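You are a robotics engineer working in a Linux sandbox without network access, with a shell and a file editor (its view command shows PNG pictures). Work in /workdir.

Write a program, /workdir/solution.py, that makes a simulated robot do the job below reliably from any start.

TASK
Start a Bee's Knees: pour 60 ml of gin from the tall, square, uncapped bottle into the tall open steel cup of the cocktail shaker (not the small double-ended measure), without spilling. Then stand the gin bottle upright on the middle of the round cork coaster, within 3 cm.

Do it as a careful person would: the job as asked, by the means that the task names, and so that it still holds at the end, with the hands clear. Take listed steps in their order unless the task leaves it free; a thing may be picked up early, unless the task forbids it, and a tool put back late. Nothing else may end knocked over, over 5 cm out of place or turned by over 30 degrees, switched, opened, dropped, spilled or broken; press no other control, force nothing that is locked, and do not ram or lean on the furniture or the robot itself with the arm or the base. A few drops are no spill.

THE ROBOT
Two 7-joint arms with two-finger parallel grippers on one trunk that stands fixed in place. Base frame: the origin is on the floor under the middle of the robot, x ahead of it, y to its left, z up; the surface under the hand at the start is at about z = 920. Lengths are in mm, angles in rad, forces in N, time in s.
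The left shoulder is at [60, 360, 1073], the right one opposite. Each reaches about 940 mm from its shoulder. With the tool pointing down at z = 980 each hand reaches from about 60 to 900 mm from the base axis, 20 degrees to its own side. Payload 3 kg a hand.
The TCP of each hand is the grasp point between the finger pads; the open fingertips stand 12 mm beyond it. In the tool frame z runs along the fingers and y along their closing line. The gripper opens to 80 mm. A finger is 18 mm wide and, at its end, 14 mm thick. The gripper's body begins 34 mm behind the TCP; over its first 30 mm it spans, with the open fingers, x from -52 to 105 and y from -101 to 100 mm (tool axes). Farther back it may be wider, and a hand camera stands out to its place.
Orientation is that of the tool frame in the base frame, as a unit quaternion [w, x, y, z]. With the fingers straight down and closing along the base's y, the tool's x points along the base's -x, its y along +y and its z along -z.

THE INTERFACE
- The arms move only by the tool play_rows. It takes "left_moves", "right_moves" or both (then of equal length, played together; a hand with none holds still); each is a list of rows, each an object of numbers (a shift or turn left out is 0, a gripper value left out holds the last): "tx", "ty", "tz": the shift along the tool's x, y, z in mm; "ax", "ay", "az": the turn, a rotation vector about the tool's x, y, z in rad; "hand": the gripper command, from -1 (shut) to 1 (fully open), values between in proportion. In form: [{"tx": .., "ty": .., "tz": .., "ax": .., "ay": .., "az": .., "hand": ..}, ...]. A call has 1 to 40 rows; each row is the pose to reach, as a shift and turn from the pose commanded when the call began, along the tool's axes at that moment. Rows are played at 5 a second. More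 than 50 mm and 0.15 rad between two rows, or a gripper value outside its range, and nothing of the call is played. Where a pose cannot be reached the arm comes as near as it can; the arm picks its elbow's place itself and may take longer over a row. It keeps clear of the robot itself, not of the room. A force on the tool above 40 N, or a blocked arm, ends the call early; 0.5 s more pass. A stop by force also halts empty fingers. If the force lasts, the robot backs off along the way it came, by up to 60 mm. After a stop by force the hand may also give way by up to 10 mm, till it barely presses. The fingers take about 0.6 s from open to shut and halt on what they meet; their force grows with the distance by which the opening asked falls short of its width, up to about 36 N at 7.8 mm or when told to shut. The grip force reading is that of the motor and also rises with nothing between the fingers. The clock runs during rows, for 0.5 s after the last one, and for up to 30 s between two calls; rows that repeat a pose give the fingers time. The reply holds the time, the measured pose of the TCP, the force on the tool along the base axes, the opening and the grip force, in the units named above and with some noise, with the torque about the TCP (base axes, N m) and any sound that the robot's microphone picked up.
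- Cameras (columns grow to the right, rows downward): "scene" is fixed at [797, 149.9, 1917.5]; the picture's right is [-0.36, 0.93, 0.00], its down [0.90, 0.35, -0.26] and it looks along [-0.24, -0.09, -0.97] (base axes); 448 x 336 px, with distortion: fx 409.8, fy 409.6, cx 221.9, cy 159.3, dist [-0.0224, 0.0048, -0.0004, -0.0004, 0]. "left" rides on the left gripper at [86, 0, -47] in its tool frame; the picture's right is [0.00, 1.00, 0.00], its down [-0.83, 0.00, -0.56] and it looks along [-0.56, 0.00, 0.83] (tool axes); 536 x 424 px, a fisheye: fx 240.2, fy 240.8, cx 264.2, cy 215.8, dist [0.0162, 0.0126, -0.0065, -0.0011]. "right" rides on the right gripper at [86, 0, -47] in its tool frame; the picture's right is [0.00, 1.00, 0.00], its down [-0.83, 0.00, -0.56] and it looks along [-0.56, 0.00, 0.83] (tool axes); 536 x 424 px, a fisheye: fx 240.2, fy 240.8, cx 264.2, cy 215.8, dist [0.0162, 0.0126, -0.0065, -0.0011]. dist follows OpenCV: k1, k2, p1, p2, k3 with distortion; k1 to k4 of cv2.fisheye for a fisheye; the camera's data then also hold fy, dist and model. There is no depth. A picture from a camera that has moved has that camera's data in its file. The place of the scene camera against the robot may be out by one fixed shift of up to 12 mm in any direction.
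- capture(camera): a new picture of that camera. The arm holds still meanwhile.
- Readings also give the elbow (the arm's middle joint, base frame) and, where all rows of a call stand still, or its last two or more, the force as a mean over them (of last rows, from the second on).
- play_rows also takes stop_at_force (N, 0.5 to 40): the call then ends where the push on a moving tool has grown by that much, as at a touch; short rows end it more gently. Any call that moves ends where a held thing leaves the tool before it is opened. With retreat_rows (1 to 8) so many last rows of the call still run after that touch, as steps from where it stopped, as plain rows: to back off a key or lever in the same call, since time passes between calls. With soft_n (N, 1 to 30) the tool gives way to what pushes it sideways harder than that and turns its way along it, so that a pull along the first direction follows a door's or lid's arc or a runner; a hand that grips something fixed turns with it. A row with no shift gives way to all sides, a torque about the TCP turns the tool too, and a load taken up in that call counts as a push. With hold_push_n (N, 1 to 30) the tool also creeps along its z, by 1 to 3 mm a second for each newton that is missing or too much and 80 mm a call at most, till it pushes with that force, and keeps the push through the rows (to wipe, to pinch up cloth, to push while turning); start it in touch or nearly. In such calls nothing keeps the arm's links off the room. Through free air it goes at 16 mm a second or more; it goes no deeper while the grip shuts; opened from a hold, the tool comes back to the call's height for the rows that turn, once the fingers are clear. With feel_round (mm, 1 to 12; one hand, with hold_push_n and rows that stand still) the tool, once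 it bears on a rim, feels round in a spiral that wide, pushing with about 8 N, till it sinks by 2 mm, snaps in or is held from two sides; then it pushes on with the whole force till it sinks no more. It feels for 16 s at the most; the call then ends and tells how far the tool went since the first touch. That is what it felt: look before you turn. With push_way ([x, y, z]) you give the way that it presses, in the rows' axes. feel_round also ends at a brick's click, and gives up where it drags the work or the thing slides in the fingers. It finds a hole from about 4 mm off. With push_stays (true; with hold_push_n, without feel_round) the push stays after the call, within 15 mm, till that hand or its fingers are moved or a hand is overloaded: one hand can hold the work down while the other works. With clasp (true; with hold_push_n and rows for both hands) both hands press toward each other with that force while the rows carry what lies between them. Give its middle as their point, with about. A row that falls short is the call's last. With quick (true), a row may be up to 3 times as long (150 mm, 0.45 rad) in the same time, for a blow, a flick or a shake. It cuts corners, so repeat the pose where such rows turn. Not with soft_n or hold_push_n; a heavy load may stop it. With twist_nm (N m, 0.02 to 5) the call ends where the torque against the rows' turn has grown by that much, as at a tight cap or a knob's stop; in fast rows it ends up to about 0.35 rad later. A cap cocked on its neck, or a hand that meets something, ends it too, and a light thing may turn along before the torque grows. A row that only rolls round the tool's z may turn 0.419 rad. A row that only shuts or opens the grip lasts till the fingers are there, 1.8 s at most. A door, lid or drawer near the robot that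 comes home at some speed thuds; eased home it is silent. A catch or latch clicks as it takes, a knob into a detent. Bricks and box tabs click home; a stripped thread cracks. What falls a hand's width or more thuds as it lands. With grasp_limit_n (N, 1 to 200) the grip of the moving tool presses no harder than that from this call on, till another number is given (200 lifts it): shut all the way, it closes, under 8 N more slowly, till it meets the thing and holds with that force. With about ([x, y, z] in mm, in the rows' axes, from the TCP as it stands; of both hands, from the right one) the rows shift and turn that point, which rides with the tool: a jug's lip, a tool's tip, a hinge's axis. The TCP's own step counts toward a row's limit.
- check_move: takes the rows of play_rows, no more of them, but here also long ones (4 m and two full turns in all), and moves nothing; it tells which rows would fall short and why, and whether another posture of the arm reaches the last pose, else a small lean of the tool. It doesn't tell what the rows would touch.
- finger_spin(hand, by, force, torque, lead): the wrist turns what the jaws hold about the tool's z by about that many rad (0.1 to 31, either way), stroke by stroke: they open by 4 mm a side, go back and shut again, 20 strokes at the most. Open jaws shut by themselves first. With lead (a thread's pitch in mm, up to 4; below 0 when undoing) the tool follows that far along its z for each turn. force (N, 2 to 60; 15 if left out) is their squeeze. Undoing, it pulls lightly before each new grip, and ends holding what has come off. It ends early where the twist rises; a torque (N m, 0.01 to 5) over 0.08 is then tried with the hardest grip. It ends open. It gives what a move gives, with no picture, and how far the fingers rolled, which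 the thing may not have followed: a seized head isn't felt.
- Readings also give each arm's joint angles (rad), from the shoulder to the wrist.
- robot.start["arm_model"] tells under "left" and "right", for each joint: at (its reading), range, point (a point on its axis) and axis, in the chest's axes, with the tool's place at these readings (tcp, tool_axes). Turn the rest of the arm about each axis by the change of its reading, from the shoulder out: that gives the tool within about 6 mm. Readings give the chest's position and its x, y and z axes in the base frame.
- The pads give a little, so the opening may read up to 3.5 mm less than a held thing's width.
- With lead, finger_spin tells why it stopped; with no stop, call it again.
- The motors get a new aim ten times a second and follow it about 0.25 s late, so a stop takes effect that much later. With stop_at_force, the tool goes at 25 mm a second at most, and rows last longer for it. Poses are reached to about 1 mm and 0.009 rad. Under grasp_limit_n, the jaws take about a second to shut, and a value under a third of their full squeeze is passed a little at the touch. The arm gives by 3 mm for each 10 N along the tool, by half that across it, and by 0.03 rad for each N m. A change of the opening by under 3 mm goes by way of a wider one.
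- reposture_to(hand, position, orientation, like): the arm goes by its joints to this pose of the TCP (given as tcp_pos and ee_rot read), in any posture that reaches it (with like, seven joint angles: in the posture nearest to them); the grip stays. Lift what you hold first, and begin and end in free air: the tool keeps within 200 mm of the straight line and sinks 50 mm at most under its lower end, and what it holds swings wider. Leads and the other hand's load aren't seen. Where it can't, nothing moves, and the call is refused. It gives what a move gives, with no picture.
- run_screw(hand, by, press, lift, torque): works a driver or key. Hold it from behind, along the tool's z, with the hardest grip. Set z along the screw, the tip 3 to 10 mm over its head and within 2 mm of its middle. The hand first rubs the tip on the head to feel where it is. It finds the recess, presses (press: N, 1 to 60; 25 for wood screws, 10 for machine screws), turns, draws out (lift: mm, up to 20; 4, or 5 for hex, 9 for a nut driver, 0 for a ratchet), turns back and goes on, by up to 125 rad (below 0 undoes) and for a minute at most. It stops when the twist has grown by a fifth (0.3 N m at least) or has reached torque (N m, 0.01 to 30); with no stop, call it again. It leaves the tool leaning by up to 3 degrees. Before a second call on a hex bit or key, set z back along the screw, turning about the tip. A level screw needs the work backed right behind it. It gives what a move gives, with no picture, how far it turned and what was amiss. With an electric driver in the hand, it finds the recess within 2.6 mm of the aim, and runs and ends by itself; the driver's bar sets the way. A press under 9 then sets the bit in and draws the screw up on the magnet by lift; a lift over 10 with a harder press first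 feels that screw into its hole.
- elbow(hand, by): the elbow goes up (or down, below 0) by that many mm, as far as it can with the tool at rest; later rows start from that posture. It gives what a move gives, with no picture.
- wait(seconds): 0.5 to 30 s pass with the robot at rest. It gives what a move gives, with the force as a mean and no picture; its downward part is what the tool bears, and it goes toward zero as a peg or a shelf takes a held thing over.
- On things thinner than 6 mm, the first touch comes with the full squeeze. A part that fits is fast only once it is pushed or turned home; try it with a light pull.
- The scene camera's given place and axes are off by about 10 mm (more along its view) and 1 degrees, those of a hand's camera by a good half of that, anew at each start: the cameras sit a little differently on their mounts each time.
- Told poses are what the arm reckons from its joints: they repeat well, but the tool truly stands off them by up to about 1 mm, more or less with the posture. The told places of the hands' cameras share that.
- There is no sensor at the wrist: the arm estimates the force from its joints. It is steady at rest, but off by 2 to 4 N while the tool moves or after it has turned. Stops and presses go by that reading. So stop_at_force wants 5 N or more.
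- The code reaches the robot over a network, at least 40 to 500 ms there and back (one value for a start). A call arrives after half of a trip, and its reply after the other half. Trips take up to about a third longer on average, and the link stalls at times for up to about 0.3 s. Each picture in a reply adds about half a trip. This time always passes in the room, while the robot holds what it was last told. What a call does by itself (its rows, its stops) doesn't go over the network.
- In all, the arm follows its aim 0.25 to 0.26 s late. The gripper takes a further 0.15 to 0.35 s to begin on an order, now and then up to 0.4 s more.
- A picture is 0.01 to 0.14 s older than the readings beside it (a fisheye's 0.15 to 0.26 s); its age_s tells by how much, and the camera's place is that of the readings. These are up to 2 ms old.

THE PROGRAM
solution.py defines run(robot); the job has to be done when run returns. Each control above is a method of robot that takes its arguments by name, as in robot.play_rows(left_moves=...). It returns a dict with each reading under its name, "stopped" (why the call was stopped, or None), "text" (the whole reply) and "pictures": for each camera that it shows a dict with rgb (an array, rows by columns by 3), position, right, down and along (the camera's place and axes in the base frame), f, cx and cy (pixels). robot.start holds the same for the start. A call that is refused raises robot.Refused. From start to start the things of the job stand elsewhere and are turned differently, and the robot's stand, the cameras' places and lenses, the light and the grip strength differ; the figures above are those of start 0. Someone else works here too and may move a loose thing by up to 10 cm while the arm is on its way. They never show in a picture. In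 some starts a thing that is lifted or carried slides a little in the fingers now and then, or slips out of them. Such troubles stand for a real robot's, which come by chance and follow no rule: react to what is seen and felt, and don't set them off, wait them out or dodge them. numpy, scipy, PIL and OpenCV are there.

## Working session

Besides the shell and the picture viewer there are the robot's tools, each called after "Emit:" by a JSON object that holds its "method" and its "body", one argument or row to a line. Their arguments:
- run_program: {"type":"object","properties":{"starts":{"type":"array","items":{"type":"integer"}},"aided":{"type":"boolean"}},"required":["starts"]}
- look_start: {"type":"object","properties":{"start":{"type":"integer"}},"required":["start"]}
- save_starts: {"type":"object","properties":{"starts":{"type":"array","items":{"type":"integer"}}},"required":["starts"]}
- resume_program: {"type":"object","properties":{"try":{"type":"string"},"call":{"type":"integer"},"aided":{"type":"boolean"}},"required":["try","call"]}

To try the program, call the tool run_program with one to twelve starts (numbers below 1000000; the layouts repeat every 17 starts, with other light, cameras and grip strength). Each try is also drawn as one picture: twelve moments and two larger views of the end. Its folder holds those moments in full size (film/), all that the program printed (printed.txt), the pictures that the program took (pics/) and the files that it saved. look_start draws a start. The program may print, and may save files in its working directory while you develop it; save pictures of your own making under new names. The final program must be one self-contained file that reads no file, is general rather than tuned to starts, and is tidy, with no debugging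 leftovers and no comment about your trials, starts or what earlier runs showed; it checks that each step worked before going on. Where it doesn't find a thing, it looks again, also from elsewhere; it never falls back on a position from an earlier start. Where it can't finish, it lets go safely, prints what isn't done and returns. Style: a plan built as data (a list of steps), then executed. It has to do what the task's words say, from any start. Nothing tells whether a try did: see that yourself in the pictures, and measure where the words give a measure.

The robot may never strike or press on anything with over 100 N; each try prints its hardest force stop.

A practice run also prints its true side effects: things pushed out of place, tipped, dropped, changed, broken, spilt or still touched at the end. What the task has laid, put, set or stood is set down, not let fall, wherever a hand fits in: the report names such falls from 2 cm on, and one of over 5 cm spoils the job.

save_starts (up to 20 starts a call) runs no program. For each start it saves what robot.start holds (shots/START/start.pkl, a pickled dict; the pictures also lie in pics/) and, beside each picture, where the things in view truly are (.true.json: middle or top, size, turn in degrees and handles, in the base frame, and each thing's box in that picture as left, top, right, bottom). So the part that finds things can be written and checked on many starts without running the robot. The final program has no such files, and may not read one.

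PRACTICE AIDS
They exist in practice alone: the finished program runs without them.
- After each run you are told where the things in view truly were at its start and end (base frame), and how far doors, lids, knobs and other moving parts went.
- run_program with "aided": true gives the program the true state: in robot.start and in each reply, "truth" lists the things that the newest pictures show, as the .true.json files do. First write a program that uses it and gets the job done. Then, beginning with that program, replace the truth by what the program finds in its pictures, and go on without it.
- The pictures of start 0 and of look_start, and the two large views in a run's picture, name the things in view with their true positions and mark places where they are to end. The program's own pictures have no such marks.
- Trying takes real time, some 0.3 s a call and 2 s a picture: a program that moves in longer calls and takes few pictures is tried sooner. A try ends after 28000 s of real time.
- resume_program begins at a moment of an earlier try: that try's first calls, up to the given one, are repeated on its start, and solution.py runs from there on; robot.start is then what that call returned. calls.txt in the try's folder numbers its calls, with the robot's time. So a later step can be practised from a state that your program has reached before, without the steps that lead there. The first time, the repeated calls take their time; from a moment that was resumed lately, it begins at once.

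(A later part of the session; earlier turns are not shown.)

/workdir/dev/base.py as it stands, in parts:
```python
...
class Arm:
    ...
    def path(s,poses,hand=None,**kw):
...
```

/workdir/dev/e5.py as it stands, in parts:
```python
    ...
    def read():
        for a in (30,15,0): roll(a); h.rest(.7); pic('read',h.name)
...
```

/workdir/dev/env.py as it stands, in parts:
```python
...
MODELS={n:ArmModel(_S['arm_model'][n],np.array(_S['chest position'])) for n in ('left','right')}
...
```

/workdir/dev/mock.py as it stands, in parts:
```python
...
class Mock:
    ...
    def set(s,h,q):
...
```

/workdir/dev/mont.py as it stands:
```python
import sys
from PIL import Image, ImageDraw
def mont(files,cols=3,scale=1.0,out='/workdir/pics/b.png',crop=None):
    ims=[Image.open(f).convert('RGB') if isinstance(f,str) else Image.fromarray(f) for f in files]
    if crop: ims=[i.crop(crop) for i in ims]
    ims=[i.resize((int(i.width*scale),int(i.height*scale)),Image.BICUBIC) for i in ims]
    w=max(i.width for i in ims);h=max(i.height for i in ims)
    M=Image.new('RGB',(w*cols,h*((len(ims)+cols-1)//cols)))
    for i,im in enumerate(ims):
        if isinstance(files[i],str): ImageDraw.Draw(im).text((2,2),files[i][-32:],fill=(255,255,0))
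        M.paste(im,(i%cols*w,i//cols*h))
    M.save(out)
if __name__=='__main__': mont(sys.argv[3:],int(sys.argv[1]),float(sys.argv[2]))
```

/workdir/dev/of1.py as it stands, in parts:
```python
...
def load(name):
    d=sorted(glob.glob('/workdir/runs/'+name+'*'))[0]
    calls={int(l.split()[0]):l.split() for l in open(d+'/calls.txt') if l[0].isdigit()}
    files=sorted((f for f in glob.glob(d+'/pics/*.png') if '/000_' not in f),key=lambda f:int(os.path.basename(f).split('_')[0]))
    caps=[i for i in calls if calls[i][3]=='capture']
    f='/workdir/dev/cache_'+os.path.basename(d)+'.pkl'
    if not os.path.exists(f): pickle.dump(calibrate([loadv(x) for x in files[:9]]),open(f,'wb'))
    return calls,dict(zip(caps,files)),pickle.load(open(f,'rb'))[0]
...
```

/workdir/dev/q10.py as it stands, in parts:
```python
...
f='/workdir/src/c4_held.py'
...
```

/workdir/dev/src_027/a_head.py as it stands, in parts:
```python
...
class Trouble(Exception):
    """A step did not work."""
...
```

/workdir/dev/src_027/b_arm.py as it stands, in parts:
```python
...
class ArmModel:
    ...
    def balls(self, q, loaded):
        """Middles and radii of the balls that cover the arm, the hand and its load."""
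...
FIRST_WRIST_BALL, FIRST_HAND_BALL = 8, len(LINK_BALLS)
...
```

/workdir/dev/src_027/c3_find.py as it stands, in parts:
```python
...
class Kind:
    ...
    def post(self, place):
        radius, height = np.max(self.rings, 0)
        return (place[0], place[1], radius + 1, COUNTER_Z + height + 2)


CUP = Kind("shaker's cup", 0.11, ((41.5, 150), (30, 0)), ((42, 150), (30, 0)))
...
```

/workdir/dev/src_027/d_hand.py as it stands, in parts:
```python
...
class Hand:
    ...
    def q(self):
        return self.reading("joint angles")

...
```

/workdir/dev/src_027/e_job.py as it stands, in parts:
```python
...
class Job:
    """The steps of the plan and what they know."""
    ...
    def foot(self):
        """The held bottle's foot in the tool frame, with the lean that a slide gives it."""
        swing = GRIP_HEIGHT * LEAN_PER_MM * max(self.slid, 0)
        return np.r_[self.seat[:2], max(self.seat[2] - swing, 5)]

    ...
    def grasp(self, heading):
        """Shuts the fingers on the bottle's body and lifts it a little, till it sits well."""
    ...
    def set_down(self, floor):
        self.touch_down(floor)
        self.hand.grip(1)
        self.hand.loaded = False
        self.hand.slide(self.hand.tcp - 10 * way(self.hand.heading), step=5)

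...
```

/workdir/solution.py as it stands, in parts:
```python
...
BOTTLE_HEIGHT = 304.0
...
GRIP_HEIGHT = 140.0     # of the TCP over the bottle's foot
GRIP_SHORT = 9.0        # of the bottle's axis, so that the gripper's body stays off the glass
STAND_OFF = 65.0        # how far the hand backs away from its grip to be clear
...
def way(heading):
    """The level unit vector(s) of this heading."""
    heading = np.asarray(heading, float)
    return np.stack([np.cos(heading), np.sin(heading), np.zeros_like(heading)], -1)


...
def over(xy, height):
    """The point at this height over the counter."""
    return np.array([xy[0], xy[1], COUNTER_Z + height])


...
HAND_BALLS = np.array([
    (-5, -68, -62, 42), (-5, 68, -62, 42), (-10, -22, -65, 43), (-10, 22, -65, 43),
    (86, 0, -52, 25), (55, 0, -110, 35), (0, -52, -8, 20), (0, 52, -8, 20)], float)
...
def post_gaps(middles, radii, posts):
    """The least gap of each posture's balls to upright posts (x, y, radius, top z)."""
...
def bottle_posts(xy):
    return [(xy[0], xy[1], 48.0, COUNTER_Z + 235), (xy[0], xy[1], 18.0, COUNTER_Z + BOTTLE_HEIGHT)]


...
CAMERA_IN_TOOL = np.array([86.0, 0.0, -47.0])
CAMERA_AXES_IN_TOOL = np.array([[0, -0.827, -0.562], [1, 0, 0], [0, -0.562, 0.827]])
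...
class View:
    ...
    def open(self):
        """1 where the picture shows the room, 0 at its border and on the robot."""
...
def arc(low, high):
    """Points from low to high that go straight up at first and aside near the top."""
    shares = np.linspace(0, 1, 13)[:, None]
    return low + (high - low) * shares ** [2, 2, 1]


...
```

```bash
cd /workdir; sed -n 1090,1230p solution.py; sed -n 1285,1680p solution.py
```

```text
# ---------------------------------------------------------------- moving

ROW_KEYS = ("tx", "ty", "tz", "ax", "ay", "az")


def arc(low, high):
    """Points from low to high that go straight up at first and aside near the top."""
    shares = np.linspace(0, 1, 13)[:, None]
    return low + (high - low) * shares ** [2, 2, 1]


class Link:
    """The robot, with its newest readings."""

    def __init__(self, robot):
        self.robot = robot
        self.readings = dict(robot.start)

    def call(self, control, **arguments):
        try:
            reply = getattr(self.robot, control)(**arguments)
        except self.robot.Refused as refusal:
            raise Trouble(f"{control} was refused: {refusal}") from refusal
        self.readings.update(reply)
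        return reply

    def picture(self, camera):
        return self.call("capture", camera=camera)["pictures"][camera]


class Hand:
    """One arm with its gripper."""

    def __init__(self, link, name):
        self.link, self.name = link, name
        self.loaded = False
        self.model = ArmModel(link.readings["arm_model"][name],
                              np.array(link.readings["chest position"]))

    def reading(self, key):
        return np.array(self.link.readings[f"{self.name}_{key}"])

    @property
    def q(self):
        return self.reading("joint angles")

    @property
    def tcp(self):
        return self.reading("tcp_pos")

    @property
    def tool(self):
        return Rotation.from_quat(np.roll(self.reading("ee_rot"), -1)).as_matrix()

    @property
    def heading(self):
        return np.arctan2(self.tool[1, 2], self.tool[0, 2])

    def balls(self):
        return self.model.balls(self.q[None], self.loaded)

    def row(self, tcp, tool):
        change = np.r_[(tcp - self.tcp) @ self.tool, rotvec_of(self.tool.T @ tool)]
        return dict(zip(ROW_KEYS, change.tolist()))

    def play(self, rows, **options):
        """Plays the rows and tells why they were stopped, if they were."""
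        return self.link.call("play_rows", **{f"{self.name}_moves": rows}, **options)["stopped"]

    def slide(self, tcp, tool=None, step=25.0, **options):
        """Moves the tool straight to a pose and tells why it was stopped, if it was."""
        twist = np.zeros(3) if tool is None else rotvec_of(self.tool.T @ tool)
        count = int(min(39, max(norm(tcp - self.tcp) / step, norm(twist) / (0.004 * step)))) + 1
        return self.play([self.row(self.tcp + share * (tcp - self.tcp),
                                   self.tool @ turn(share * twist))
                          for share in np.arange(1, count + 1) / count], **options)

    def move(self, tcp, tool=None, **options):
        """A slide that has to arrive."""
        self.reach(tcp, partial(self.slide, tcp, tool), options)

    def move_along(self, tcps, tool, **options):
        def onward(**options):
            ahead = tcps[norm(tcps - self.tcp).argmin():]
            return self.play([self.row(tcp, tool) for tcp in ahead], **options)

        self.reach(tcps[-1], onward, options)

    def reach(self, tcp, onward, options):
        """Goes onward to a place. A jolt stops a guarded move once; an obstacle does so again."""
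        stopped = onward(**options)
        for _ in range(3 if "stop_at_force" in options else 0):
            stopped_at = self.tcp
            stopped = stopped and onward(**options)
            if norm(self.tcp - stopped_at) < 5:
                break
        self.check_arrival(tcp, stopped)

    def check_arrival(self, tcp, stopped):
        if stopped or norm(self.tcp - tcp) > 12:
            raise Trouble(f"the {self.name} hand did not arrive: {stopped or 'out of reach'}")

    def take_posture(self, q, halvings=2):
        """Goes to a posture by the joints, in two halves if the whole way is refused."""
        tcp, tool = self.model.pose(q)
        try:
            reply = self.link.call(
                "reposture_to", hand=self.name, position=tcp.tolist(), like=q.tolist(),
                orientation=np.roll(Rotation.from_matrix(tool).as_quat(), 1).tolist())
        except Trouble:
            if not halvings:
                raise
            for part in ((self.q + q) / 2, q):
                self.take_posture(part, halvings - 1)
        else:
            self.check_arrival(tcp, reply["stopped"])

    def follow(self, path):
        """Goes along postures, in stretches that are short and nearly straight."""
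        here = 0
        while here < len(path) - 1:
            end = here + 1
            while end + 1 < len(path):
                stretch = path[here:end + 2]
                bow = np.abs(stretch - np.linspace(stretch[0], stretch[-1], len(stretch))).max()
                if bow > 0.04 or np.abs(stretch[-1] - stretch[0]).max() > 1.0:
                    break
                end += 1
            self.take_posture(path[end])
            here = end

    def grip(self, command):
        self.play([{"hand": command}] * 3)

    def rest(self, seconds):
        """Waits, and gives the load that the tool bears, in N."""
        self.link.call("wait", seconds=seconds)
        return -self.reading("mean force")[2]


                  [0.08, 0.07, 0.25, 1.16, -0.19, 1.98, -1.22],
                  [0.02, 0.37, 0.39, 1.0, -0.35, 1.22, -2.77]])
WHOLE_COUNTER = (750.0, 0.0, 520.0, COUNTER_Z + BOTTLE_HEIGHT)
FACES = np.arange(4) * np.pi / 2
READY_TILT = 76.0       # degrees, at which no gin runs yet
SPIN_COST, REGRIP_COST = 3.0, 10.0
WELL_CENTRED = 20.0
PRIED_WIDTH = 75.45     # of the fingers when the bottle's weight has twisted them apart
LEAN_PER_MM = 0.0018    # by which the bottle's foot swings toward the palm as it slides
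LEAST_LOAD = 6.0        # N that the hand bears when the bottle is off the counter


class Job:
    """The steps of the plan and what they know."""

    def __init__(self, robot):
        self.link = Link(robot)
        self.hands = [Hand(self.link, name) for name in ("left", "right")]
        self.hand = self.hands[0]           # the one that works
        self.mounts, self.bare_spots = {}, None
        self.bar = None
        self.seat = None                    # of the held bottle's foot, in the tool frame
        self.low = False                    # whether the empty hand is down by the bottle
        self.gauge = Gauge()
        self.done = False

    # ---- looking

    def view(self, camera):
        balls = []
        for hand in self.hands:
            middles, radii = hand.balls()
            balls += list(zip(middles[0], radii))[FIRST_BOTTLE_BALL * (hand.name == camera):]
        return View(camera, self.link.picture(camera), self.mounts.get(camera, AS_TOLD), balls)

    def glance(self, cameras=CAMERAS):
        self.hand.rest(0.5)
        return [self.view(camera) for camera in cameras]

    def close_view(self):
        """What the working hand's camera shows, the held bottle included."""
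        self.hand.rest(0.7)
        return View(self.hand.name, self.link.picture(self.hand.name), self.mounts[self.hand.name],
                    fingers_in_the_way=False)

    def look_round(self, hand):
        """Views of the counter by an empty hand, from somewhat other places each time."""
        views = []
        for q in LOOKS + RANDOM.uniform(-0.08, 0.08, LOOKS.shape):
            if self.planner(hand).gap(q[None], False)[0] > 45:
                self.travel(hand, q)
                views += self.glance([hand.name])
        self.travel(hand, PARK)
        return views

    def see_bottle(self, cameras=CAMERAS):
        """Makes sure that the bottle still stands where it stood, and gives the views."""
        views = self.glance(cameras)
        pose, support = climb(partial(bottle_support, views, floor=self.bar.floor, sigma=1.5),
                              self.bar.bottle, (1, 1, 0), 1)
        if support > 0.08 and norm(pose - self.bar.bottle) < 7:
            return views
        if cameras is CAMERAS:
            raise Trouble("the bottle is no longer where it stood")
        return self.see_bottle()

    def has_moved(self, kind):
        """Looks whether a thing has left its place, and notes the new one if so."""
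        old, views = self.bar.places[kind], self.glance()
        if kind.is_at(views, old):
            return False
        place, support = kind.search(views + self.look_round(self.other(self.hand)), old)
        if support < kind.least:
            self.bar.clutter.append(np.add(kind.post(old), [0, 0, 100, 0]))
            raise Trouble(f"the {kind.name} is no longer seen")
        self.bar.places[kind] = place
        return norm(place - old) > 8

    def see_seat(self, most_slide=0.0, view=None):
        """Finds how the bottle sits in the fingers, and tells whether that will do."""
        width = self.hand.reading("width")
        if width < 60:
            raise Trouble("the bottle is not in the fingers")
        seat, support = find_seat(view or self.close_view(), self.seat)
        if support > 0.12:
            self.seat = seat
        return support > 0.12 and width < PRIED_WIDTH and self.slid < most_slide

    @property
    def slid(self):
        return -self.seat[0] - GRIP_HEIGHT

    @property
    def foot(self):
        """The held bottle's foot in the tool frame, with the lean that a slide gives it."""
        swing = GRIP_HEIGHT * LEAN_PER_MM * max(self.slid, 0)
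        return np.r_[self.seat[:2], max(self.seat[2] - swing, 5)]

    @property
    def foot_height(self):
        return self.hand.tcp[2] + self.seat[0] - COUNTER_Z

    # ---- choosing

    def other(self, hand):
        return self.hands[hand is self.hands[0]]

    def planner(self, hand):
        if self.bar is None:
            return Planner(hand.model, self.other(hand).balls(), [WHOLE_COUNTER])
        return Planner(hand.model, self.other(hand).balls(), self.bar.clutter, self.bar.places[CUP])

    def legs_ahead(self, planner):
        """The stations that the bottle has yet to visit."""
        pours = [] if self.gauge.done else [planner.pours(self.bar.can_stand)]
        return pours + [planner.stands(self.bar.places[COASTER], COASTER_HEIGHT)]

    def grips(self, headings):
        """Each hand's best ways to take the bottle at such headings: cost, hand, station."""
        for hand in self.hands:
            planner = self.planner(hand)
            legs = [planner.stands(self.bar.bottle, self.bar.floor, headings),
                    *self.legs_ahead(planner)]
            for part, extra in ((legs, 0), (legs[:-1], REGRIP_COST)):
                stations, cost = planner.chain(part)
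                if stations:
                    yield cost + extra, hand, stations[0]

    def next_station(self):
        """Where the held bottle goes next, or None if this grip does not get it there."""
        planner = self.planner(self.hand)
        for _ in range(3):
            legs = [Stations.only(self.hand.q), *self.legs_ahead(planner)]
            (whole, cost), (first, first_cost) = planner.chain(legs), planner.chain(legs[:2])
            stations = whole if cost < first_cost + REGRIP_COST else first
            if stations:
                return stations[1]
        return None

    def resting_station(self):
        """Where to stand the held bottle so that a new grip gets it to the coaster."""
        spots = self.hand.tcp[:2] + lattice(*[np.arange(-300, 301, 75)] * 2)
        spots = [spot for spot in spots[np.argsort(norm(spots - self.hand.tcp[:2]))]
                 if self.bar.can_stand(spot)]
        own, choices = self.planner(self.hand), []
        for hand in self.hands:
            planner = Planner(hand.model, self.other(hand).model.balls(PARK[None], False),
                              self.bar.clutter, self.bar.places[CUP])
            ends = planner.stands(self.bar.places[COASTER], COASTER_HEIGHT)
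            for spot in spots[:14]:
                onward, cost = planner.chain([planner.stands(spot, 0), ends])
                headings = onward[0].heading + FACES if onward else ALL_HEADINGS
                stations, own_cost = own.chain([Stations.only(self.hand.q),
                                                own.stands(spot, 0, headings)])
                if stations:
                    choices.append((own_cost + min(cost, 100), stations[1]))
        if not choices:
            raise Trouble("there is no free place to stand the bottle")
        return min(choices, key=lambda choice: choice[0])[1]

    # ---- handling

    def travel(self, hand, goal):
        """Takes an empty hand to a posture, over anywhere the bottle may have been put."""
        posts = [] if self.bar is None or self.hand.loaded else [
            (*self.bar.bottle[:2], 150.0, COUNTER_Z + BOTTLE_HEIGHT)]
        path = self.planner(hand).travel(hand.q, goal, posts)
        if path is None and posts:
            path = self.planner(hand).travel(hand.q, goal, bottle_posts(self.bar.bottle))
        if path is None:
            raise Trouble(f"the {hand.name} arm has no free way")
        hand.follow(path)

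    def approach(self, station):
        """Brings the open hand down in front of the bottle, looking at it on the way."""
        self.travel(self.hand, station.hover)
        views = self.see_bottle()
        back, tool = self.hand.model.pose(station.back)
        self.low = True
        for tcps in np.array_split(arc(back, self.hand.tcp)[-2::-1], 2):
            self.hand.move_along(tcps, tool, stop_at_force=10)
            views += self.see_bottle([self.hand.name])
        self.bar.bottle = refine_bottle(self.bar.views + views, self.bar.bottle, self.bar.floor)

    def grasp(self, heading):
        """Shuts the fingers on the bottle's body and lifts it a little, till it sits well."""
        hand, tool = self.hand, level_tool(heading)
        for _ in range(3):
            tcp = over(self.bar.bottle, self.bar.floor + GRIP_HEIGHT) - GRIP_SHORT * way(heading)
            hand.move(tcp, tool, step=4, stop_at_force=20)     # the pads may rub on the glass
            hand.grip(-1)
            hand.loaded, self.seat = True, np.array([-GRIP_HEIGHT, 0, GRIP_SHORT])
            hand.move(tcp + 18 * UP, tool, step=4)
            if self.see_seat(most_slide=7):
                return
            self.set_down(self.bar.floor)
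        raise Trouble("the bottle does not sit well in the fingers")

    def touch_down(self, floor):
        """Lowers the held bottle till it touches what is under it."""
        hand, touched_at = self.hand, np.inf
        for _ in range(6):
            clearance = self.foot_height - floor
            drop, step = (clearance - 14, 5) if clearance > 25 else (max(clearance, 0) + 6, 2)
            if hand.slide(hand.tcp - drop * UP, level_tool(hand.heading), step, stop_at_force=6):
                if touched_at - self.foot_height < 1.5:
                    break
                touched_at = self.foot_height
        if np.isinf(touched_at):
            raise Trouble("nothing is felt under the bottle")
        self.bar.bottle = np.r_[(hand.tcp + hand.tool @ self.foot)[:2], hand.heading]

    def set_down(self, floor):
        self.touch_down(floor)
        self.hand.grip(1)
        self.hand.loaded = False
        self.hand.slide(self.hand.tcp - 10 * way(self.hand.heading), step=5)

    def rise(self, lift, on_the_way=None):
        """Raises the hand to this much over the height at which it grips."""
        hand = self.hand
        tool, rise = hand.tool, COUNTER_Z + GRIP_HEIGHT + lift - hand.tcp[2]
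        if rise > 10:
            tcps = arc(hand.tcp, hand.model.raised(hand.tcp, tool, rise))[1:]
            if on_the_way:
                hand.move_along(tcps[:4], tool)
                on_the_way()
            hand.move_along(tcps, tool)

    def check_hold(self):
        if self.hand.rest(0.5) < LEAST_LOAD or not self.see_seat(most_slide=35):
            raise Trouble("the bottle has slipped")

    def carry_onward(self, kind):
        """Carries the bottle over its station at a thing, wherever that now is, and gives it."""
        for _ in range(3):
            self.rise(CARRY_LIFT, on_the_way=self.check_hold)
            station = self.next_station()
            if station is None:
                raise Trouble(f"this grip does not get the bottle to the {kind.name}")
            self.carry_over(station)
            if not self.has_moved(kind):
                return station
        raise Trouble(f"the {kind.name} does not stay in place")

    def carry_over(self, station):
        path = self.planner(self.hand).carry(self.hand.q, station.lifted)
        if path is None:
            raise Trouble("there is no way to carry the bottle")
        self.hand.follow(path)

    def sink(self, station, clearance):
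        """Brings the bottle's foot down to this much over its place at the station."""
        self.see_seat()
        tcp, tool = self.hand.model.pose(station.at)
        tcp = tcp + tool @ ([clearance - GRIP_HEIGHT, 0, GRIP_SHORT] - self.foot)
        self.hand.move_along(arc(tcp, self.hand.tcp)[-2::-1], tool, stop_at_force=10)

    def withdraw(self):
        """Takes the open hand back from the bottle, up and away."""
        hand = self.hand
        if self.low:
            ahead = (self.bar.bottle[:2] - hand.tcp[:2]) @ way(hand.heading)[:2]
            if ahead < STAND_OFF - 10:
                hand.slide(hand.tcp - (STAND_OFF + 5 - ahead) * way(hand.heading), step=8)
            self.rise(HOVER_LIFT)
            self.low = False
        self.travel(hand, PARK)

    def go_to_cup(self):
        station = self.carry_onward(CUP)
        self.sink(station, 0)
        return station

    def roll_to(self, station, degrees, upright=None):
        """Tilts the bottle toward the cup by the wrist alone."""
        roll = station.roll * np.radians(degrees) * self.planner(self.hand).wrist_roll()
        self.hand.take_posture((station.at if upright is None else upright) + roll)

    def read_level(self, station):
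        """Rests the bottle beside the cup and notes the gin's level; tells whether that worked."""
        firmness = np.clip(1.6 * self.hand.reading("grip_force") - 25, 8, 14)
        if not self.see_seat(most_slide=firmness):
            if not station.can_rest:
                raise Trouble("the bottle has slid in the fingers")
            self.set_down(0)
            self.grasp(station.heading)
        if station.can_rest:
            self.touch_down(0)
        views = [self.close_view()]
        self.see_seat(view=views[0])
        seat_error = self.foot_height if station.can_rest else 0.0
        self.roll_to(station, 0)
        if self.hand.rest(0.5) < LEAST_LOAD:
            return False
        for degrees in (15, 30):
            self.roll_to(station, degrees)
            views.append(self.close_view())
        self.roll_to(station, 0)
        level = find_level(views, self.seat, *self.gauge.likely_levels() - seat_error)
        if level is None or self.has_slid(station, views[-1], seat_error):
            return False
        on_its_edge = BOTTLE_HALF * LEAN_PER_MM * np.clip(self.slid + seat_error, 0, 12)
        self.gauge.note(level + seat_error - on_its_edge * station.can_rest)
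        return True

    def has_slid(self, station, view, seat_error):
        """Whether the view shows the bottle lower in the fingers, and a touch bears that out."""
        slide = self.seat[0] - find_seat(view, self.seat)[0][0]
        if slide > 0.8 and station.can_rest:
            self.touch_down(0)
            slide = self.foot_height - seat_error
            self.roll_to(station, 0)
        return slide > 1.0

    def tip(self, station):
        """Pours one portion."""
        tcp = pour_place(self.bar.places[CUP], station.heading, station.roll,
                         -self.seat[0], self.seat[2])
        q, reached = self.hand.model.solve(station.at[None], tcp[None],
                                           level_tool(station.heading)[None])
        if not reached[0]:
            raise Trouble("the place to pour from is out of reach")
        self.roll_to(station, READY_TILT, q[0])
        self.hand.rest(2.0)     # till the gin has stopped sloshing
        degrees, rows = self.gauge.next_portion()
        rest = float(station.roll * np.radians(degrees - READY_TILT))
        stopped = self.hand.play([{"az": share * rest}
                                  for share in (0.5, *[1] * rows, 0.4, -0.2, -0.6)])
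        if self.hand.reading("width") > PRIED_WIDTH:
            self.gauge.portion = None
        self.roll_to(station, 0)
        if stopped:
            raise Trouble(f"the pour was stopped: {stopped}")

    def let_go(self):
        """Stands a held bottle on free counter and clears the hand."""
        hand = self.hand
        if hand.loaded and hand.reading("width") > 10:
            hand.move(hand.tcp, level_tool(hand.heading))
            if norm((hand.tcp + hand.tool @ self.foot)[:2] - self.bar.bottle[:2]) > 25:
                self.carry_aside()
            self.set_down(0)
        hand.grip(1)
        hand.loaded = False
        self.withdraw()

    def carry_aside(self):
        self.rise(CARRY_LIFT)
        station = self.resting_station()
        self.carry_over(station)
        self.sink(station, 18)

    # ---- the steps

    def survey(self):
        for hand in self.hands:
            self.travel(hand, PARK)
        views = [view for hand in self.hands for view in self.look_round(hand)] + self.glance()
        if self.bar:
            self.bar.views.clear()
        if not self.mounts:
            self.mounts, self.bare_spots = calibrate(views)
            for view in views:
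                view.remount(self.mounts[view.camera])
        self.bar = Bar(views, self.bare_spots)
        self.done = self.gauge.done and self.bar.off_coaster < WELL_CENTRED

    def spin_bottle(self):
        bar, choices = self.bar, []
        as_it_stands = min([np.inf] + [grip[0] for grip in self.grips(bar.bottle[2] + FACES)])
        if as_it_stands < SPIN_COST:
            return
        for (cost, _, grip), hand in itertools.product(self.grips(ALL_HEADINGS), self.hands):
            spin = (grip.heading - bar.bottle[2] + np.pi / 4) % (np.pi / 2) - np.pi / 4
            ways = self.planner(hand).spins(bar.bottle, bar.floor, spin)
            if len(ways) and cost + SPIN_COST + ways.cost[0] < as_it_stands:
                choices.append((cost + ways.cost[0], hand, ways[0], spin))
        if not choices:
            return
        _, self.hand, station, spin = min(choices, key=lambda choice: choice[0])
        self.approach(station)
        hand, tcp = self.hand, over(bar.bottle, bar.floor + NECK_HEIGHT)
        tool = hand.model.pose(station.at)[1]
        hand.move(tcp, tool, step=5, stop_at_force=10)
        hand.grip(-1)
        if not 22 < hand.reading("width") < 34:
            raise Trouble("the fingers missed the bottle's neck")
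        hand.move(tcp + 7 * UP, tool, step=2)
        hand.move(tcp + 7 * UP, turn(spin * UP) @ tool, step=10)
        hand.slide(tcp, step=2, stop_at_force=10)
        self.let_go()
        self.survey()

    def take_bottle(self):
        grips = list(self.grips(self.bar.bottle[2] + FACES))
```

```bash
cd /workdir; ls -la src; cat dev/mk.sh dev/mm.sh; cat dev/mock.py; nproc; grep -n "# DEV" src/*.py | cut -c1-200
```

```text
total 108
drwxr-xr-x 2 agent agent  4096 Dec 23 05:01 .
drwxr-xr-x 8 agent agent  4096 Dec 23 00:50 ..
-rw-r--r-- 1 agent agent  2396 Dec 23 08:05 a_head.py
-rw-r--r-- 1 agent agent 19046 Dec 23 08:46 b_arm.py
-rw-r--r-- 1 agent agent 12637 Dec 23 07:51 c1_view.py
-rw-r--r-- 1 agent agent  2156 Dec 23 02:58 c2_shape.py
-rw-r--r-- 1 agent agent 12932 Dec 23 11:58 c3_find.py
-rw-r--r-- 1 agent agent  3546 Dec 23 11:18 c4_held.py
-rw-r--r-- 1 agent agent  5223 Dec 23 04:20 d_hand.py
-rw-r--r-- 1 agent agent 24889 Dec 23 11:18 e_job.py
#!/bin/sh
cd /workdir; for f in src/*.py; do cat $f; done > solution.py; for f in "$@"; do cat dev/$f >> solution.py; done
#!/bin/sh
python mock.py "$1" 0 1 2 3 4 5 6 7 8 9 > m1.txt 2>&1 & python mock.py "$1" 10 11 12 13 14 15 16 > m2.txt 2>&1; wait; cat m1.txt m2.txt | sed 's/Could not [^:]*: //g; s/  */ /g' | awk '{ if (length($0)>170) print substr($0,1,100) " ... " substr($0,length($0)-60); else print }'
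"""Kinematic stand-in for the robot, to exercise the job's control flow."""
import env
from env import *
exec(open('/workdir/dev/shim.py').read())
class Refused(Exception): pass
class Mock:
    Refused=Refused
    def __init__(s,n,move=None,seed=0,slide=0):
        S=pickle.load(open(f'/workdir/shots/{n}/start.pkl','rb')); T=vis.truths(n); s.start=S; s.rng=np.random.default_rng(seed+100*n)
        s.q={h:np.array(S[h+'_joint angles']) for h in MODELS}; s.w={h:80. for h in MODELS}; b=T['gin bottle']
        s.foot=over(b['centre'],0); s.R=turn(np.radians(b['yaw'])*UP); s.P={CUP:np.array(T['cocktail shaker']['centre'][:2]),COASTER:np.array(T['coaster']['centre'][:2])}
        s.cl=clutter(b['centre'][0]); s.held=None; s.level=186.; s.move=move; s.mingap=(1e3,); s.calls=0; s.slide=slide; s.x0=min(300,s.P[COASTER][0]-70,s.P[CUP][0]-70) if n!=8 else 500
    def shove(s):
        old=s.foot[:2] if s.move=='bottle' else s.P[CUP if s.move=='cup' else COASTER]
        O=np.vstack([s.cl[:,:3]]+[np.r_[p,50] for p in (s.foot[:2],*s.P.values()) if norm(p-old)>1])
        for _ in range(200):
            new=old+s.rng.uniform(50,100)*way(s.rng.uniform(0,7))[:2]
            if (norm(O[:,:2]-new)-O[:,2]).min()>65 and s.x0+50<new[0]<985: break
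        print('MOVE',new.round(),end=' | '); old[:]=new; s.move=None
    def set(s,h,q):
        s.q[h]=q; tcp,tool=MODELS[h].pose(q)
        if s.held and s.held[0]==h: s.foot=tcp+tool@s.held[1]; s.R=tool@s.held[2]
        c,r=MODELS[h].balls(q[None],bool(s.held and s.held[0]==h and s.w[h]>60)); g=post_gaps(c,r,s.cl)[0]
        if tool[2,0]>.85 or not s.held: g=min(g,post_gaps(c,r,CUP.post(s.P[CUP]))[0])
        if not s.held: g=min(g,post_gaps(c[:,:FIRST_HAND_BALL],r[:FIRST_HAND_BALL],bottle_posts(s.foot))[0])
        s.mingap=min(s.mingap,(round(float(g)),s.calls))
        if s.move and s.calls>29 and (s.move=='bottle' or s.held and (s.move=='cup' or s.level<175)):
            if norm(tcp[:2]-(s.foot[:2] if s.move=='bottle' else s.P[CUP if s.move=='cup' else COASTER]))<300: s.shove()
    def reply(s,stopped=None):
        s.calls+=1; r={'stopped':stopped}
        for h,m in MODELS.items():
            t,R=m.pose(s.q[h]); r.update({h+'_joint angles':s.q[h],h+'_tcp_pos':t,h+'_ee_rot':np.roll(Rotation.from_matrix(R).as_quat(),1),h+'_width':s.w[h],h+'_grip_force':30,h+'_mean force':[0,0,-13.*bool(s.held)]})
        return r
    def wait(s,seconds): return s.reply()
    def reposture_to(s,hand,like,**k):
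        for q in np.linspace(s.q[hand],like,5): s.set(hand,q)
        if s.held and s.held[0]==hand and s.rng.random()<s.slide: s.held[1][0]-=7
        return s.reply()
    def play_rows(s,stop_at_force=None,**k):
        (key,rows),=k.items(); h=key[:-6]; m=MODELS[h]; t0,R0=m.pose(s.q[h]); assert 0<len(rows)<=40; last=np.zeros(6)
        for row in rows:
            v=np.array([row.get(x,0) for x in ROW_KEYS],float)
            if norm((v-last)[:3])>50 or norm((v-last)[3:])>.15: raise Refused('long row')
            last=v; q,ok=m.solve(s.q[h][None],(t0+R0@v[:3])[None],(R0@turn(v[3:]))[None],30); s.set(h,q[0]); t,R=m.pose(q[0])
            floor=920+6*(norm(s.foot[:2]-s.P[COASTER])<60)
            if s.held and s.held[0]==h and s.foot[2]<floor-.5:
                s.set(h,m.solve(q,(t+(floor-s.foot[2])*UP)[None],R[None])[0][0]); return s.reply('force')
            if row.get('hand')==1:
                if s.held and s.foot[2]>floor+8: print('  DROP',s.foot)
                s.w[h]=80.; s.held=None
            if row.get('hand')==-1 and not s.held:
                if norm((t-s.foot)[:2])>20: s.w[h]=0.
                else: s.w[h]=75. if t[2]<1150 else 28.; s.held=(h,(s.foot-t)@R,R.T@s.R)
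        if list(rows[0])==['az']:
            n=len(rows)-4; a=np.degrees(np.arccos(R0[2,0])+abs(rows[1]['az']))
            a+=s.rng.normal(0,.3)
            for _ in range(2*n+2): s.level-=.38*max(0,a-79.9-(186-s.level)*4.75/55)**1.5/4.75
            mouth=t0+R0@turn([0,0,rows[1]['az']])@(s.held[1]+[304,0,0])
            if norm(mouth[:2]-s.P[CUP])>20: print('  SPILL')
        return s.reply()
env.ATTEMPTS=3
def go(n,verbose=(),**k):
    m=Mock(n,**k); env.RANDOM=np.random.default_rng(k.get('seed',0)); cs=[f for f in sorted(glob.glob('/workdir/runs/0[12]*/cal.pkl')) if int(f.split('/')[3][:3])>15 and startof(f[:-8])%17==n]; seen=pickle.load(open(cs[k.get('seed',0)%len(cs)],'rb'))[2]
    def bar(self,views,spots):
        self.views=[]; self.bottle=np.r_[m.foot[:2],np.arctan2(m.R[1,0],m.R[0,0])+m.rng.normal(0,.03)]; self.places={k:p.copy() for k,p in m.P.items()}; self.clutter=list(seen)
        self.ground=np.array([[m.x0,-600],[1050,-600],[1050,600],[m.x0,600]],np.float32)
    Bar.__init__=bar; env.View=lambda *a,**k:type('V',(),dict(remount=lambda s,m:0,camera='left'))(); Link.picture=lambda s,c:0
    env.calibrate=lambda v:({'left':0,'right':0},0); env.refine_bottle=lambda v,p,f:np.r_[m.foot[:2],p[2]+(np.arctan2(m.R[1,0],m.R[0,0])-p[2]+np.pi/4)%(np.pi/2)-np.pi/4]
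    env.bottle_support=lambda v,p,floor,sigma:.3*np.exp(-norm(p[:,:2]-m.foot[:2])**2/50); Kind.search=lambda s,v,p:(m.P[COASTER if s is COASTER else CUP].copy(),.5)
    env.has_slid=lambda v,s:abs(s[0]-m.held[1][0])>2; Kind.is_at=lambda s,v,p:norm(m.P[COASTER if s is COASTER else CUP]-p)<8; env.find_seat=lambda v,l:(m.held[1].copy(),.2); env.find_level=lambda v,s,lo,hi:m.level if lo<m.level<hi else None
    env.print=lambda *a: (not a[0].isupper() or a[0] in verbose) and a[0][:4]!='Done' and print(*[np.round(x*1,1) if not isinstance(x,str) else x for x in a],end=' | ')
    t=time.time(); print(n,end=' '); run(m); print('   ml %.0f off %.0f'%((186-m.level)*4.75,norm(m.foot[:2]-m.P[COASTER])),'gap',m.mingap,'calls',m.calls,'%.0fs'%(time.time()-t))
if __name__=='__main__':
    for n in map(int,sys.argv[2:]) if sys.argv[2:] else range(17): go(n,**eval('dict(%s)'%sys.argv[1]))
2
src/c3_find.py:107:        print("AGAIN", self.name, len(views), norm(found - place), round(support, 2))  # DEV
src/c4_held.py:67:    print("READ", levels[band], bands[band], rival)  # DEV
src/d_hand.py:113:            print("REFUSED", self.q, q)  # DEV
src/e_job.py:47:        print("LEVEL", level, self.poured, np.array(self.portion or 0), np.array(self.onset))  # DEV
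src/e_job.py:116:        print("SEE", len(views), pose - self.bar.bottle, round(support, 2))  # DEV
src/e_job.py:129:        print("AGAIN2", kind.name, place - old, round(support, 2))  # DEV
src/e_job.py:142:        print("SEAT", seat, round(support, 2), width, self.hand.reading("grip_force"))  # DEV
src/e_job.py:227:            print("TIGHT TRAVEL")  # DEV
src/e_job.py:243:        print("REFINED", self.bar.bottle)  # DEV
src/e_job.py:266:                print("TOUCH", self.foot_height - floor)  # DEV
src/e_job.py:302:            print("STATION", np.degrees(station.heading), station.roll, station.can_rest, station.cost, station.at)  # DEV
src/e_job.py:363:        print("SLID", find_seat(views[-1], self.seat)[0] - self.seat, seat_error)  # DEV
src/e_job.py:376:            print("SLID", "felt", slide)  # DEV
src/e_job.py:432:        print("BAR", self.bar.bottle, *self.bar.places.values(), len(self.bar.clutter))  # DEV
src/e_job.py:447:        print("SPIN", self.hand.name, np.degrees([station.heading, spin]), as_it_stands)  # DEV
src/e_job.py:453:        print("NECK", hand.reading("width"))  # DEV
src/e_job.py:467:        print("TAKE", self.hand.name, np.degrees(station.heading), np.array([g[0] for g in grips]))  # DEV
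src/e_job.py:503:            print("UNDER", place - self.bar.places[COASTER], round(support, 2))  # DEV
src/e_job.py:514:        print("INSPECT", place - self.bar.bottle[:2], support)  # DEV
src/e_job.py:547:    robot.job = job  # DEV
```

```bash
cd /workdir; cat > dev/hg1.py <<'E'
import sys,json,numpy as np
sys.path.insert(0,'/workdir')
from solution import *
def pose(f):
    d=json.load(open(f)); R=np.array([d['right'],d['down'],d['along']]).T
    tool=R@CAMERA_AXES_IN_TOOL.T
    return np.array(d['position'])-tool@CAMERA_IN_TOOL,tool
P='/workdir/runs/027_start820015/pics/'
for n in ['125_right','185_right','254_left','263_left']:
    t,R=pose(P+n+'.json'); print(n,t.round(),np.degrees(np.arctan2(R[1,2],R[0,2])).round(), (t+9*R[:,2]).round())
t,R=pose(P+'125_right.json'); b=(t+9*R[:,2])[:2]
hov,R=pose(P+'185_right.json'); h=np.arctan2(R[1,2],R[0,2])
back=over(b,GRIP_HEIGHT)-(GRIP_SHORT+STAND_OFF)*way(h)
for p in arc(back,hov)[::-1]:
    m=(p+HAND_BALLS[:,:3]@R.T)[None]
    print(p.round(), 'bottle top in tool', ((over(b,BOTTLE_HEIGHT)-p)@R).round(), 'gap',post_gaps(m,HAND_BALLS[:,3],bottle_posts(b)).round(1))
E
python dev/hg1.py
```

```text
125_right [ 607. -223. 1075.] 76.0 [ 609. -215. 1075.]
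185_right [ 492. -233. 1290.] -105.0 [ 490. -241. 1290.]
254_left [ 613. -205. 1080.] -105.0 [ 611. -214. 1080.]
263_left [ 616. -201. 1077.] -106.0 [ 613. -210. 1077.]
[ 492. -233. 1290.] bottle top in tool [ -66. -108.  -48.] gap [23.6]
[ 514. -218. 1270.] bottle top in tool [-47. -91. -28.] gap [5.4]
[ 534. -205. 1251.] bottle top in tool [-27. -75. -10.] gap [-1.3]
[ 552. -193. 1232.] bottle top in tool [ -8. -61.   6.] gap [-11.8]
[ 568. -183. 1213.] bottle top in tool [ 11. -48.  20.] gap [-9.8]
[ 582. -174. 1194.] bottle top in tool [ 30. -37.  33.] gap [5.3]
[ 594. -165. 1175.] bottle top in tool [ 49. -27.  44.] gap [1.9]
[ 605. -159. 1156.] bottle top in tool [ 68. -19.  53.] gap [1.3]
[ 613. -153. 1137.] bottle top in tool [ 88. -12.  60.] gap [11.3]
[ 620. -149. 1117.] bottle top in tool [107.  -7.  66.] gap [19.1]
[ 624. -146. 1098.] bottle top in tool [126.  -3.  70.] gap [24.6]
[ 627. -144. 1079.] bottle top in tool [145.  -1.  73.] gap [28.]
[ 628. -143. 1060.] bottle top in tool [164.  -0.  74.] gap [29.1]
```

```bash
cd /workdir/dev; cat env.py; python - <<'E'
s=open('mock.py').read()
if 'handgap' not in s:
    s=s.replace("s.mingap=(1e3,);","s.mingap=(1e3,); s.handgap={'rows':(1e3,),'joints':(1e3,)}; s.mode='rows';")
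    s=s.replace("        s.mingap=min(s.mingap,","""        if not s.held:
            d=s.foot-tcp; hd=np.arctan2(tool[1,2],tool[0,2]); ah=d@way(hd); sd=d@way(hd+np.pi/2)
            if s.mode=='joints' or not(abs(sd)<8 and -5<ah<72 and (abs(d[2]+140)<22 or abs(d[2]+271)<10 and tool[2,2]<-.3)):
                s.handgap[s.mode]=min(s.handgap[s.mode],(round(float(post_gaps(c[:,FIRST_HAND_BALL:],r[FIRST_HAND_BALL:],[(*s.foot[:2],48,s.foot[2]+235),(*s.foot[:2],18,s.foot[2]+304)])[0])),s.calls))
        s.mingap=min(s.mingap,""")
    s=s.replace("        for q in np.linspace(s.q[hand],like,5): s.set(hand,q)\n","        s.mode='joints'\n        for q in np.linspace(s.q[hand],like,25): s.set(hand,q)\n        s.mode='rows'\n")
    s=s.replace("'gap',m.mingap,","'gap',m.mingap[0],'HAND',m.handgap['rows'][0],m.handgap['joints'][0],")
    open('mock.py','w').write(s)
E
time sh mm.sh "seed=0"
```

```text
import glob,pickle,time,sys,os
import vis
from mont import mont
from PIL import Image
for f in sorted(glob.glob('/workdir/src/*.py')): exec(compile(open(f).read(),f,'exec'))
np.set_printoptions(linewidth=200,suppress=True,precision=2)
def loadv(f,mounts=None):
    cam=f.split('_')[-1][:-4]; v=View(cam,vis.load(f),mounts[cam] if mounts else np.zeros(6)); v.file=f; return v
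def survey(run,cal=True):
    views=[loadv(f) for f in sorted(glob.glob(run+'/pics/*.png'))][:12]
    views=[v for v in views if not v.file.endswith('000_scene.png')]
    if cal:
        f='/workdir/dev/cache_'+os.path.basename(run)+'.pkl'
        if not os.path.exists(f): pickle.dump(calibrate(views),open(f,'wb'))
        m=pickle.load(open(f,'rb'))
        for v in views: v.remount(m[v.camera])
    return views
def startof(run): return int(run.rstrip('/').split('start')[-1])
def u8(a): return np.clip(a,0,255).astype(np.uint8)
from base import qmat
class Run:
    def __init__(s,name):
        s.dir=name if '/' in name else '/workdir/runs/'+name; s.name=os.path.basename(s.dir); s.log=pickle.load(open(s.dir+'/log.pkl','rb')); s.pics=[]; R={}; T={}
        files=sorted(f for f in glob.glob(s.dir+'/pics/*.png') if '/000_' not in f); k=0
        for i,(n,kw,r) in enumerate(s.log):
            R={**R,**r}; T={**T,**{t['name']:t for t in r.get('truth') or []}}
            if n=='capture':
                assert files[k].endswith(kw['camera']+'.png')
                s.pics.append(dict(i=i,file=files[k],tag=kw.get('tag'),cam=kw['camera'],R=R,T=T)); k+=1
        f='/workdir/dev/cache_'+s.name+'.pkl'; s.mounts=None
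        if not os.path.exists(f): pickle.dump(calibrate(s.views('survey')[:9]),open(f,'wb'))
        s.mounts,s.spots=pickle.load(open(f,'rb'))
        h=[p['cam'] for p in s.pics if p['tag'] in('in','shut')]; s.hand=h[0] if h else None
    def views(s,tag,cam=None):
        out=[]
        for p in s.pics:
            if p['tag'] in tag.split() and cam in (None,p['cam']):
                v=loadv(p['file'],s.mounts); v.T=p['T']; v.R=p['R']; v.i=p['i']; v.tag=p['tag']; out.append(v)
                if v.camera!='scene': v.tcp=np.array(v.R[v.camera+'_tcp_pos']); v.tool=qmat(v.R[v.camera+'_ee_rot'])
        return out
def runs(*pats): return [Run(d) for p in pats for d in sorted(glob.glob('/workdir/runs/'+p+'*')) if os.path.exists(d+'/log.pkl')]
def draw(v,pts,scale=1,col=(255,0,0),im=None,gain=1.):
    if im is None: im=cv2.resize(u8(v.rgb*gain),None,fx=scale,fy=scale,interpolation=cv2.INTER_CUBIC)
    for p in ((v.project(np.reshape(pts,(-1,3)))+.5)*scale-.5).round().astype(int):
        if 0<=p[0]<im.shape[1] and 0<=p[1]<im.shape[0]: im[p[1],p[0]]=col
    return im

_S=pickle.load(open('/workdir/shots/0/start.pkl','rb'))
MODELS={n:ArmModel(_S['arm_model'][n],np.array(_S['chest position'])) for n in ('left','right')}
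def hide(v,holder):
    balls=[]
    for n,m in MODELS.items():
        c,r=m.balls(np.array([v.R[n+'_joint angles']]),n==holder)
        balls+=list(zip(c[0],r))[FIRST_BOTTLE_BALL if n==v.camera else 0:]
    v.in_the_way=balls; v.remount(v.mount); return v
class Run2:
    """A run of the whole program."""
    def __init__(s,name):
        s.dir=name if '/' in name else glob.glob('/workdir/runs/'+name+'*')[0]; s.name=os.path.basename(s.dir); s.log=pickle.load(open(s.dir+'/log.pkl','rb')); s.pics=[]; R={}; T={}
        s.mounts,s.spots,s.clutter=pickle.load(open(s.dir+'/cal.pkl','rb'))
        files=sorted(f for f in glob.glob(s.dir+'/pics/*.png') if '/000_' not in f); k=0
        for i,(n,kw,r) in enumerate(s.log):
            R={**R,**r}; T={**T,**{t['name']:t for t in r.get('truth') or []}}
            if n=='capture' and k<len(files):
                assert files[k].endswith(kw['camera']+'.png')
                s.pics.append(dict(i=i,file=files[k],cam=kw['camera'],R=R,T=T)); k+=1
        s.lines=[l.split(None,3) for l in open(s.dir+('/notes.txt' if os.path.exists(s.dir+'/notes.txt') else '/printed.txt')) if l[:1].isdigit()]
    def at(s,tag): return [int(l[0]) for l in s.lines if l[2]==tag]
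    def last(s,i,n=1):
        out=[]
        for p in [p for p in s.pics if p['i']<=i][-n:]:
            v=loadv(p['file'],s.mounts); v.T=p['T']; v.R=p['R']; v.i=p['i']; out.append(v)
            if v.camera!='scene':
                v.tcp,v.tool=tool_of(v)
                if 'gin bottle' in v.T: v.true=(np.array(v.T['gin bottle']['centre'])-v.tcp)@v.tool-[152,0,0]
        return out
def runs2(*pats): return [Run2(d) for p in pats for d in sorted(glob.glob('/workdir/runs/'+p+'*')) if os.path.exists(d+'/log.pkl')]
0 ml 61 off 0 gap 29 HAND 23 71 calls 197 15s
1 ml 60 off 0 gap 40 HAND 26 77 calls 149 10s
2 ml 61 off 0 gap 31 HAND 13 38 calls 195 12s
3 ml 60 off 0 gap 20 HAND 26 64 calls 149 10s
4 ml 59 off 0 gap 40 HAND 13 30 calls 133 9s
5 ml 61 off 0 gap 40 HAND 25 75 calls 149 9s
6 ml 60 off 0 gap 40 HAND 25 30 calls 150 8s
7 ml 60 off 0 gap 40 HAND 24 36 calls 150 8s
8 ml 60 off 0 gap 25 HAND 26 77 calls 200 14s
9 ml 59 off 0 gap 40 HAND 26 81 calls 132 8s
10 ml 60 off 0 gap 23 HAND 21 54 calls 197 12s
11 ml 61 off 0 gap 40 HAND 20 60 calls 147 9s
12 ml 59 off 0 gap 29 HAND 26 42 calls 205 44s
13 ml 62 off 0 gap 28 HAND 26 73 calls 147 9s
14 ml 63 off 0 gap 40 HAND 26 77 calls 166 10s
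15 ml 61 off 0 gap 40 HAND 26 30 calls 192 15s
16 ml 59 off 0 gap 39 HAND 14 42 calls 177 15s
real	1m54.507s
user	3m30.548s
sys	0m5.698s
```

```bash
cd /workdir/dev; python - <<'E'
s=open('mock.py').read()
if 'fail' not in s:
    s=s.replace("def go(n,verbose=(),**k):\n","""READ=Job.read_level
def go(n,verbose=(),fail=0,**k):
    left=[fail]
    def read(self,station):
        if left[0]:
            left[0]-=1
            if station.can_rest: self.set_down(0); self.grasp(station.heading)
            raise Trouble('F')
        return READ(self,station)
    Job.read_level=read
""").replace("env.ATTEMPTS=3","env.ATTEMPTS=5")
    open('mock.py','w').write(s)
E
time sh mm.sh "seed=1,fail=2" | tee hand_before.txt
```

```text
0 F. | F. | ml 60 off 0 gap 28 HAND 21 70 calls 336 30s
1 F. | F. | ml 59 off 0 gap 40 HAND 26 77 calls 290 24s
2 F. | F. | ml 59 off 0 gap 39 HAND 7 40 calls 330 25s
3 F. | F. | ml 62 off 0 gap 22 HAND 21 77 calls 303 26s
4 F. | F. | ml 60 off 0 gap 40 HAND 13 30 calls 287 27s
5 F. | F. | ml 61 off 0 gap 40 HAND 22 69 calls 285 25s
6 F. | F. | ml 61 off 0 gap 40 HAND 26 29 calls 285 20s
7 F. | F. | ml 61 off 0 gap 36 HAND 25 37 calls 285 22s
8 F. | F. | ml 60 off 0 gap 25 HAND 26 49 calls 330 26s
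9 F. | F. | ml 59 off 0 gap 38 HAND 26 79 calls 302 21s
10 F. | F. | ml 60 off 0 gap -17 HAND 13 55 calls 485 55s
11 F. | F. | ml 61 off 0 gap 28 HAND 23 60 calls 286 24s
12 F. | F. | ml 61 off 0 gap 29 HAND 23 30 calls 341 62s
13 F. | F. | ml 61 off 0 gap 28 HAND 26 49 calls 281 25s
14 F. | F. | ml 62 off 0 gap 25 HAND -7 30 calls 298 25s
15 F. | F. | ml 59 off 0 gap 40 HAND 20 33 calls 328 31s
16 F. | F. | ml 59 off 0 gap 39 HAND 14 41 calls 330 29s
real	4m10.711s
user	7m57.939s
sys	0m16.030s
```

```bash
cd /workdir/dev; cat > dbg10.py <<'E'
import sys,traceback,mock
from mock import *
orig=Mock.set; last=[None]
def set(s,h,q):
    before=s.mingap; orig(s,h,q)
    if s.mingap!=before and s.mingap[0]<10:
        c,r=MODELS[h].balls(q[None],bool(s.held and s.held[0]==h and s.w[h]>60))
        names=[f.name for f in traceback.extract_stack() if '/src/e_' in f.filename]
        out={}
        for nm,p in dict(cl=s.cl,cup=CUP.post(s.P[CUP]),bot=bottle_posts(s.foot)).items():
            g=[post_gaps(c[:,i:i+1],r[i:i+1],p)[0] for i in range(len(r) if nm!='bot' else FIRST_HAND_BALL)]; out[nm]=(round(min(g)),int(np.argmin(g)))
        t,R=MODELS[h].pose(q); print('\n',s.mingap,h,names[2:],out,t.round(),np.degrees(np.arctan2(R[1,2],R[0,2])).round(),s.foot.round(),q.round(2))
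Mock.set=set
for n in sys.argv[2:]: go(int(n),verbose=('TAKE','STATION','SPIN','TIGHT TRAVEL'),**eval('dict(%s)'%sys.argv[1]))
E
python dbg10.py seed=1,fail=2 10
```

```text
10 SPIN left [-144.    34.4] 19.8 | TAKE left -69.8 [ 5.  14.3] | STATION -28.0 -1.0 1 4.7 [-0.1  0.9  0.7  1.1  2.7  0.3 -0.1] | Could not pour the gin into the shaker's cup: F. | 
 (9, 114) left ['execute', 'let_go', 'withdraw'] {'cl': (9, 12), 'cup': (51, 15), 'bot': (59, 14)} [ 873.   99. 1060.] -28.0 [896.  87. 920.] [-0.19  0.85  0.68  1.31  2.71  0.4  -0.11]

 (4, 114) left ['execute', 'let_go', 'withdraw'] {'cl': (4, 12), 'cup': (56, 15), 'bot': (66, 14)} [ 866.  102. 1060.] -28.0 [896.  87. 920.] [-0.21  0.83  0.69  1.35  2.72  0.42 -0.11]

 (-1, 114) left ['execute', 'let_go', 'withdraw'] {'cl': (-1, 12), 'cup': (61, 15), 'bot': (74, 14)} [ 860.  106. 1060.] -28.0 [896.  87. 920.] [-0.23  0.8   0.69  1.4   2.73  0.44 -0.11]

 (-6, 114) left ['execute', 'let_go', 'withdraw'] {'cl': (-6, 12), 'cup': (66, 15), 'bot': (81, 14)} [ 853.  109. 1060.] -28.0 [896.  87. 920.] [-0.25  0.78  0.7   1.44  2.74  0.46 -0.11]

 (-10, 114) left ['execute', 'let_go', 'withdraw'] {'cl': (-10, 12), 'cup': (71, 15), 'bot': (88, 14)} [ 847.  113. 1060.] -28.0 [896.  87. 920.] [-0.26  0.76  0.7   1.48  2.74  0.48 -0.11]

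 (-14, 114) left ['execute', 'let_go', 'withdraw'] {'cl': (-14, 12), 'cup': (75, 21), 'bot': (96, 14)} [ 841.  116. 1060.] -28.0 [896.  87. 920.] [-0.28  0.74  0.71  1.52  2.75  0.49 -0.11]

 (-17, 114) left ['execute', 'let_go', 'withdraw'] {'cl': (-17, 12), 'cup': (79, 21), 'bot': (103, 14)} [ 834.  119. 1060.] -28.0 [896.  87. 920.] [-0.3   0.71  0.72  1.56  2.75  0.51 -0.11]
SPIN left [-40.   38.6] inf | TAKE left 10.0 [15.] | STATION -12.0 -1.0 1 3.7 [ 0.2  1.1  0.2  0.7 -2.7  0.2 -0.6] | Could not pour the gin into the shaker's cup: F. | SPIN left [-32.   16.5] inf | TAKE left 5.7 [15.4] | STATION -12.0 -1.0 1 3.9 [ 0.2  1.1  0.2  0.7 -2.7  0.2 -0.6] | TAKE right 87.8 [ 3.  10.   0.1 10. ] | STATION 92.0 0.0 0.0 0.0 [ 0.6  1.  -1.1  1.5  2.2  2.2  1.1] |    ml 60 off 0 gap -17 HAND 13 55 calls 485 49s
```

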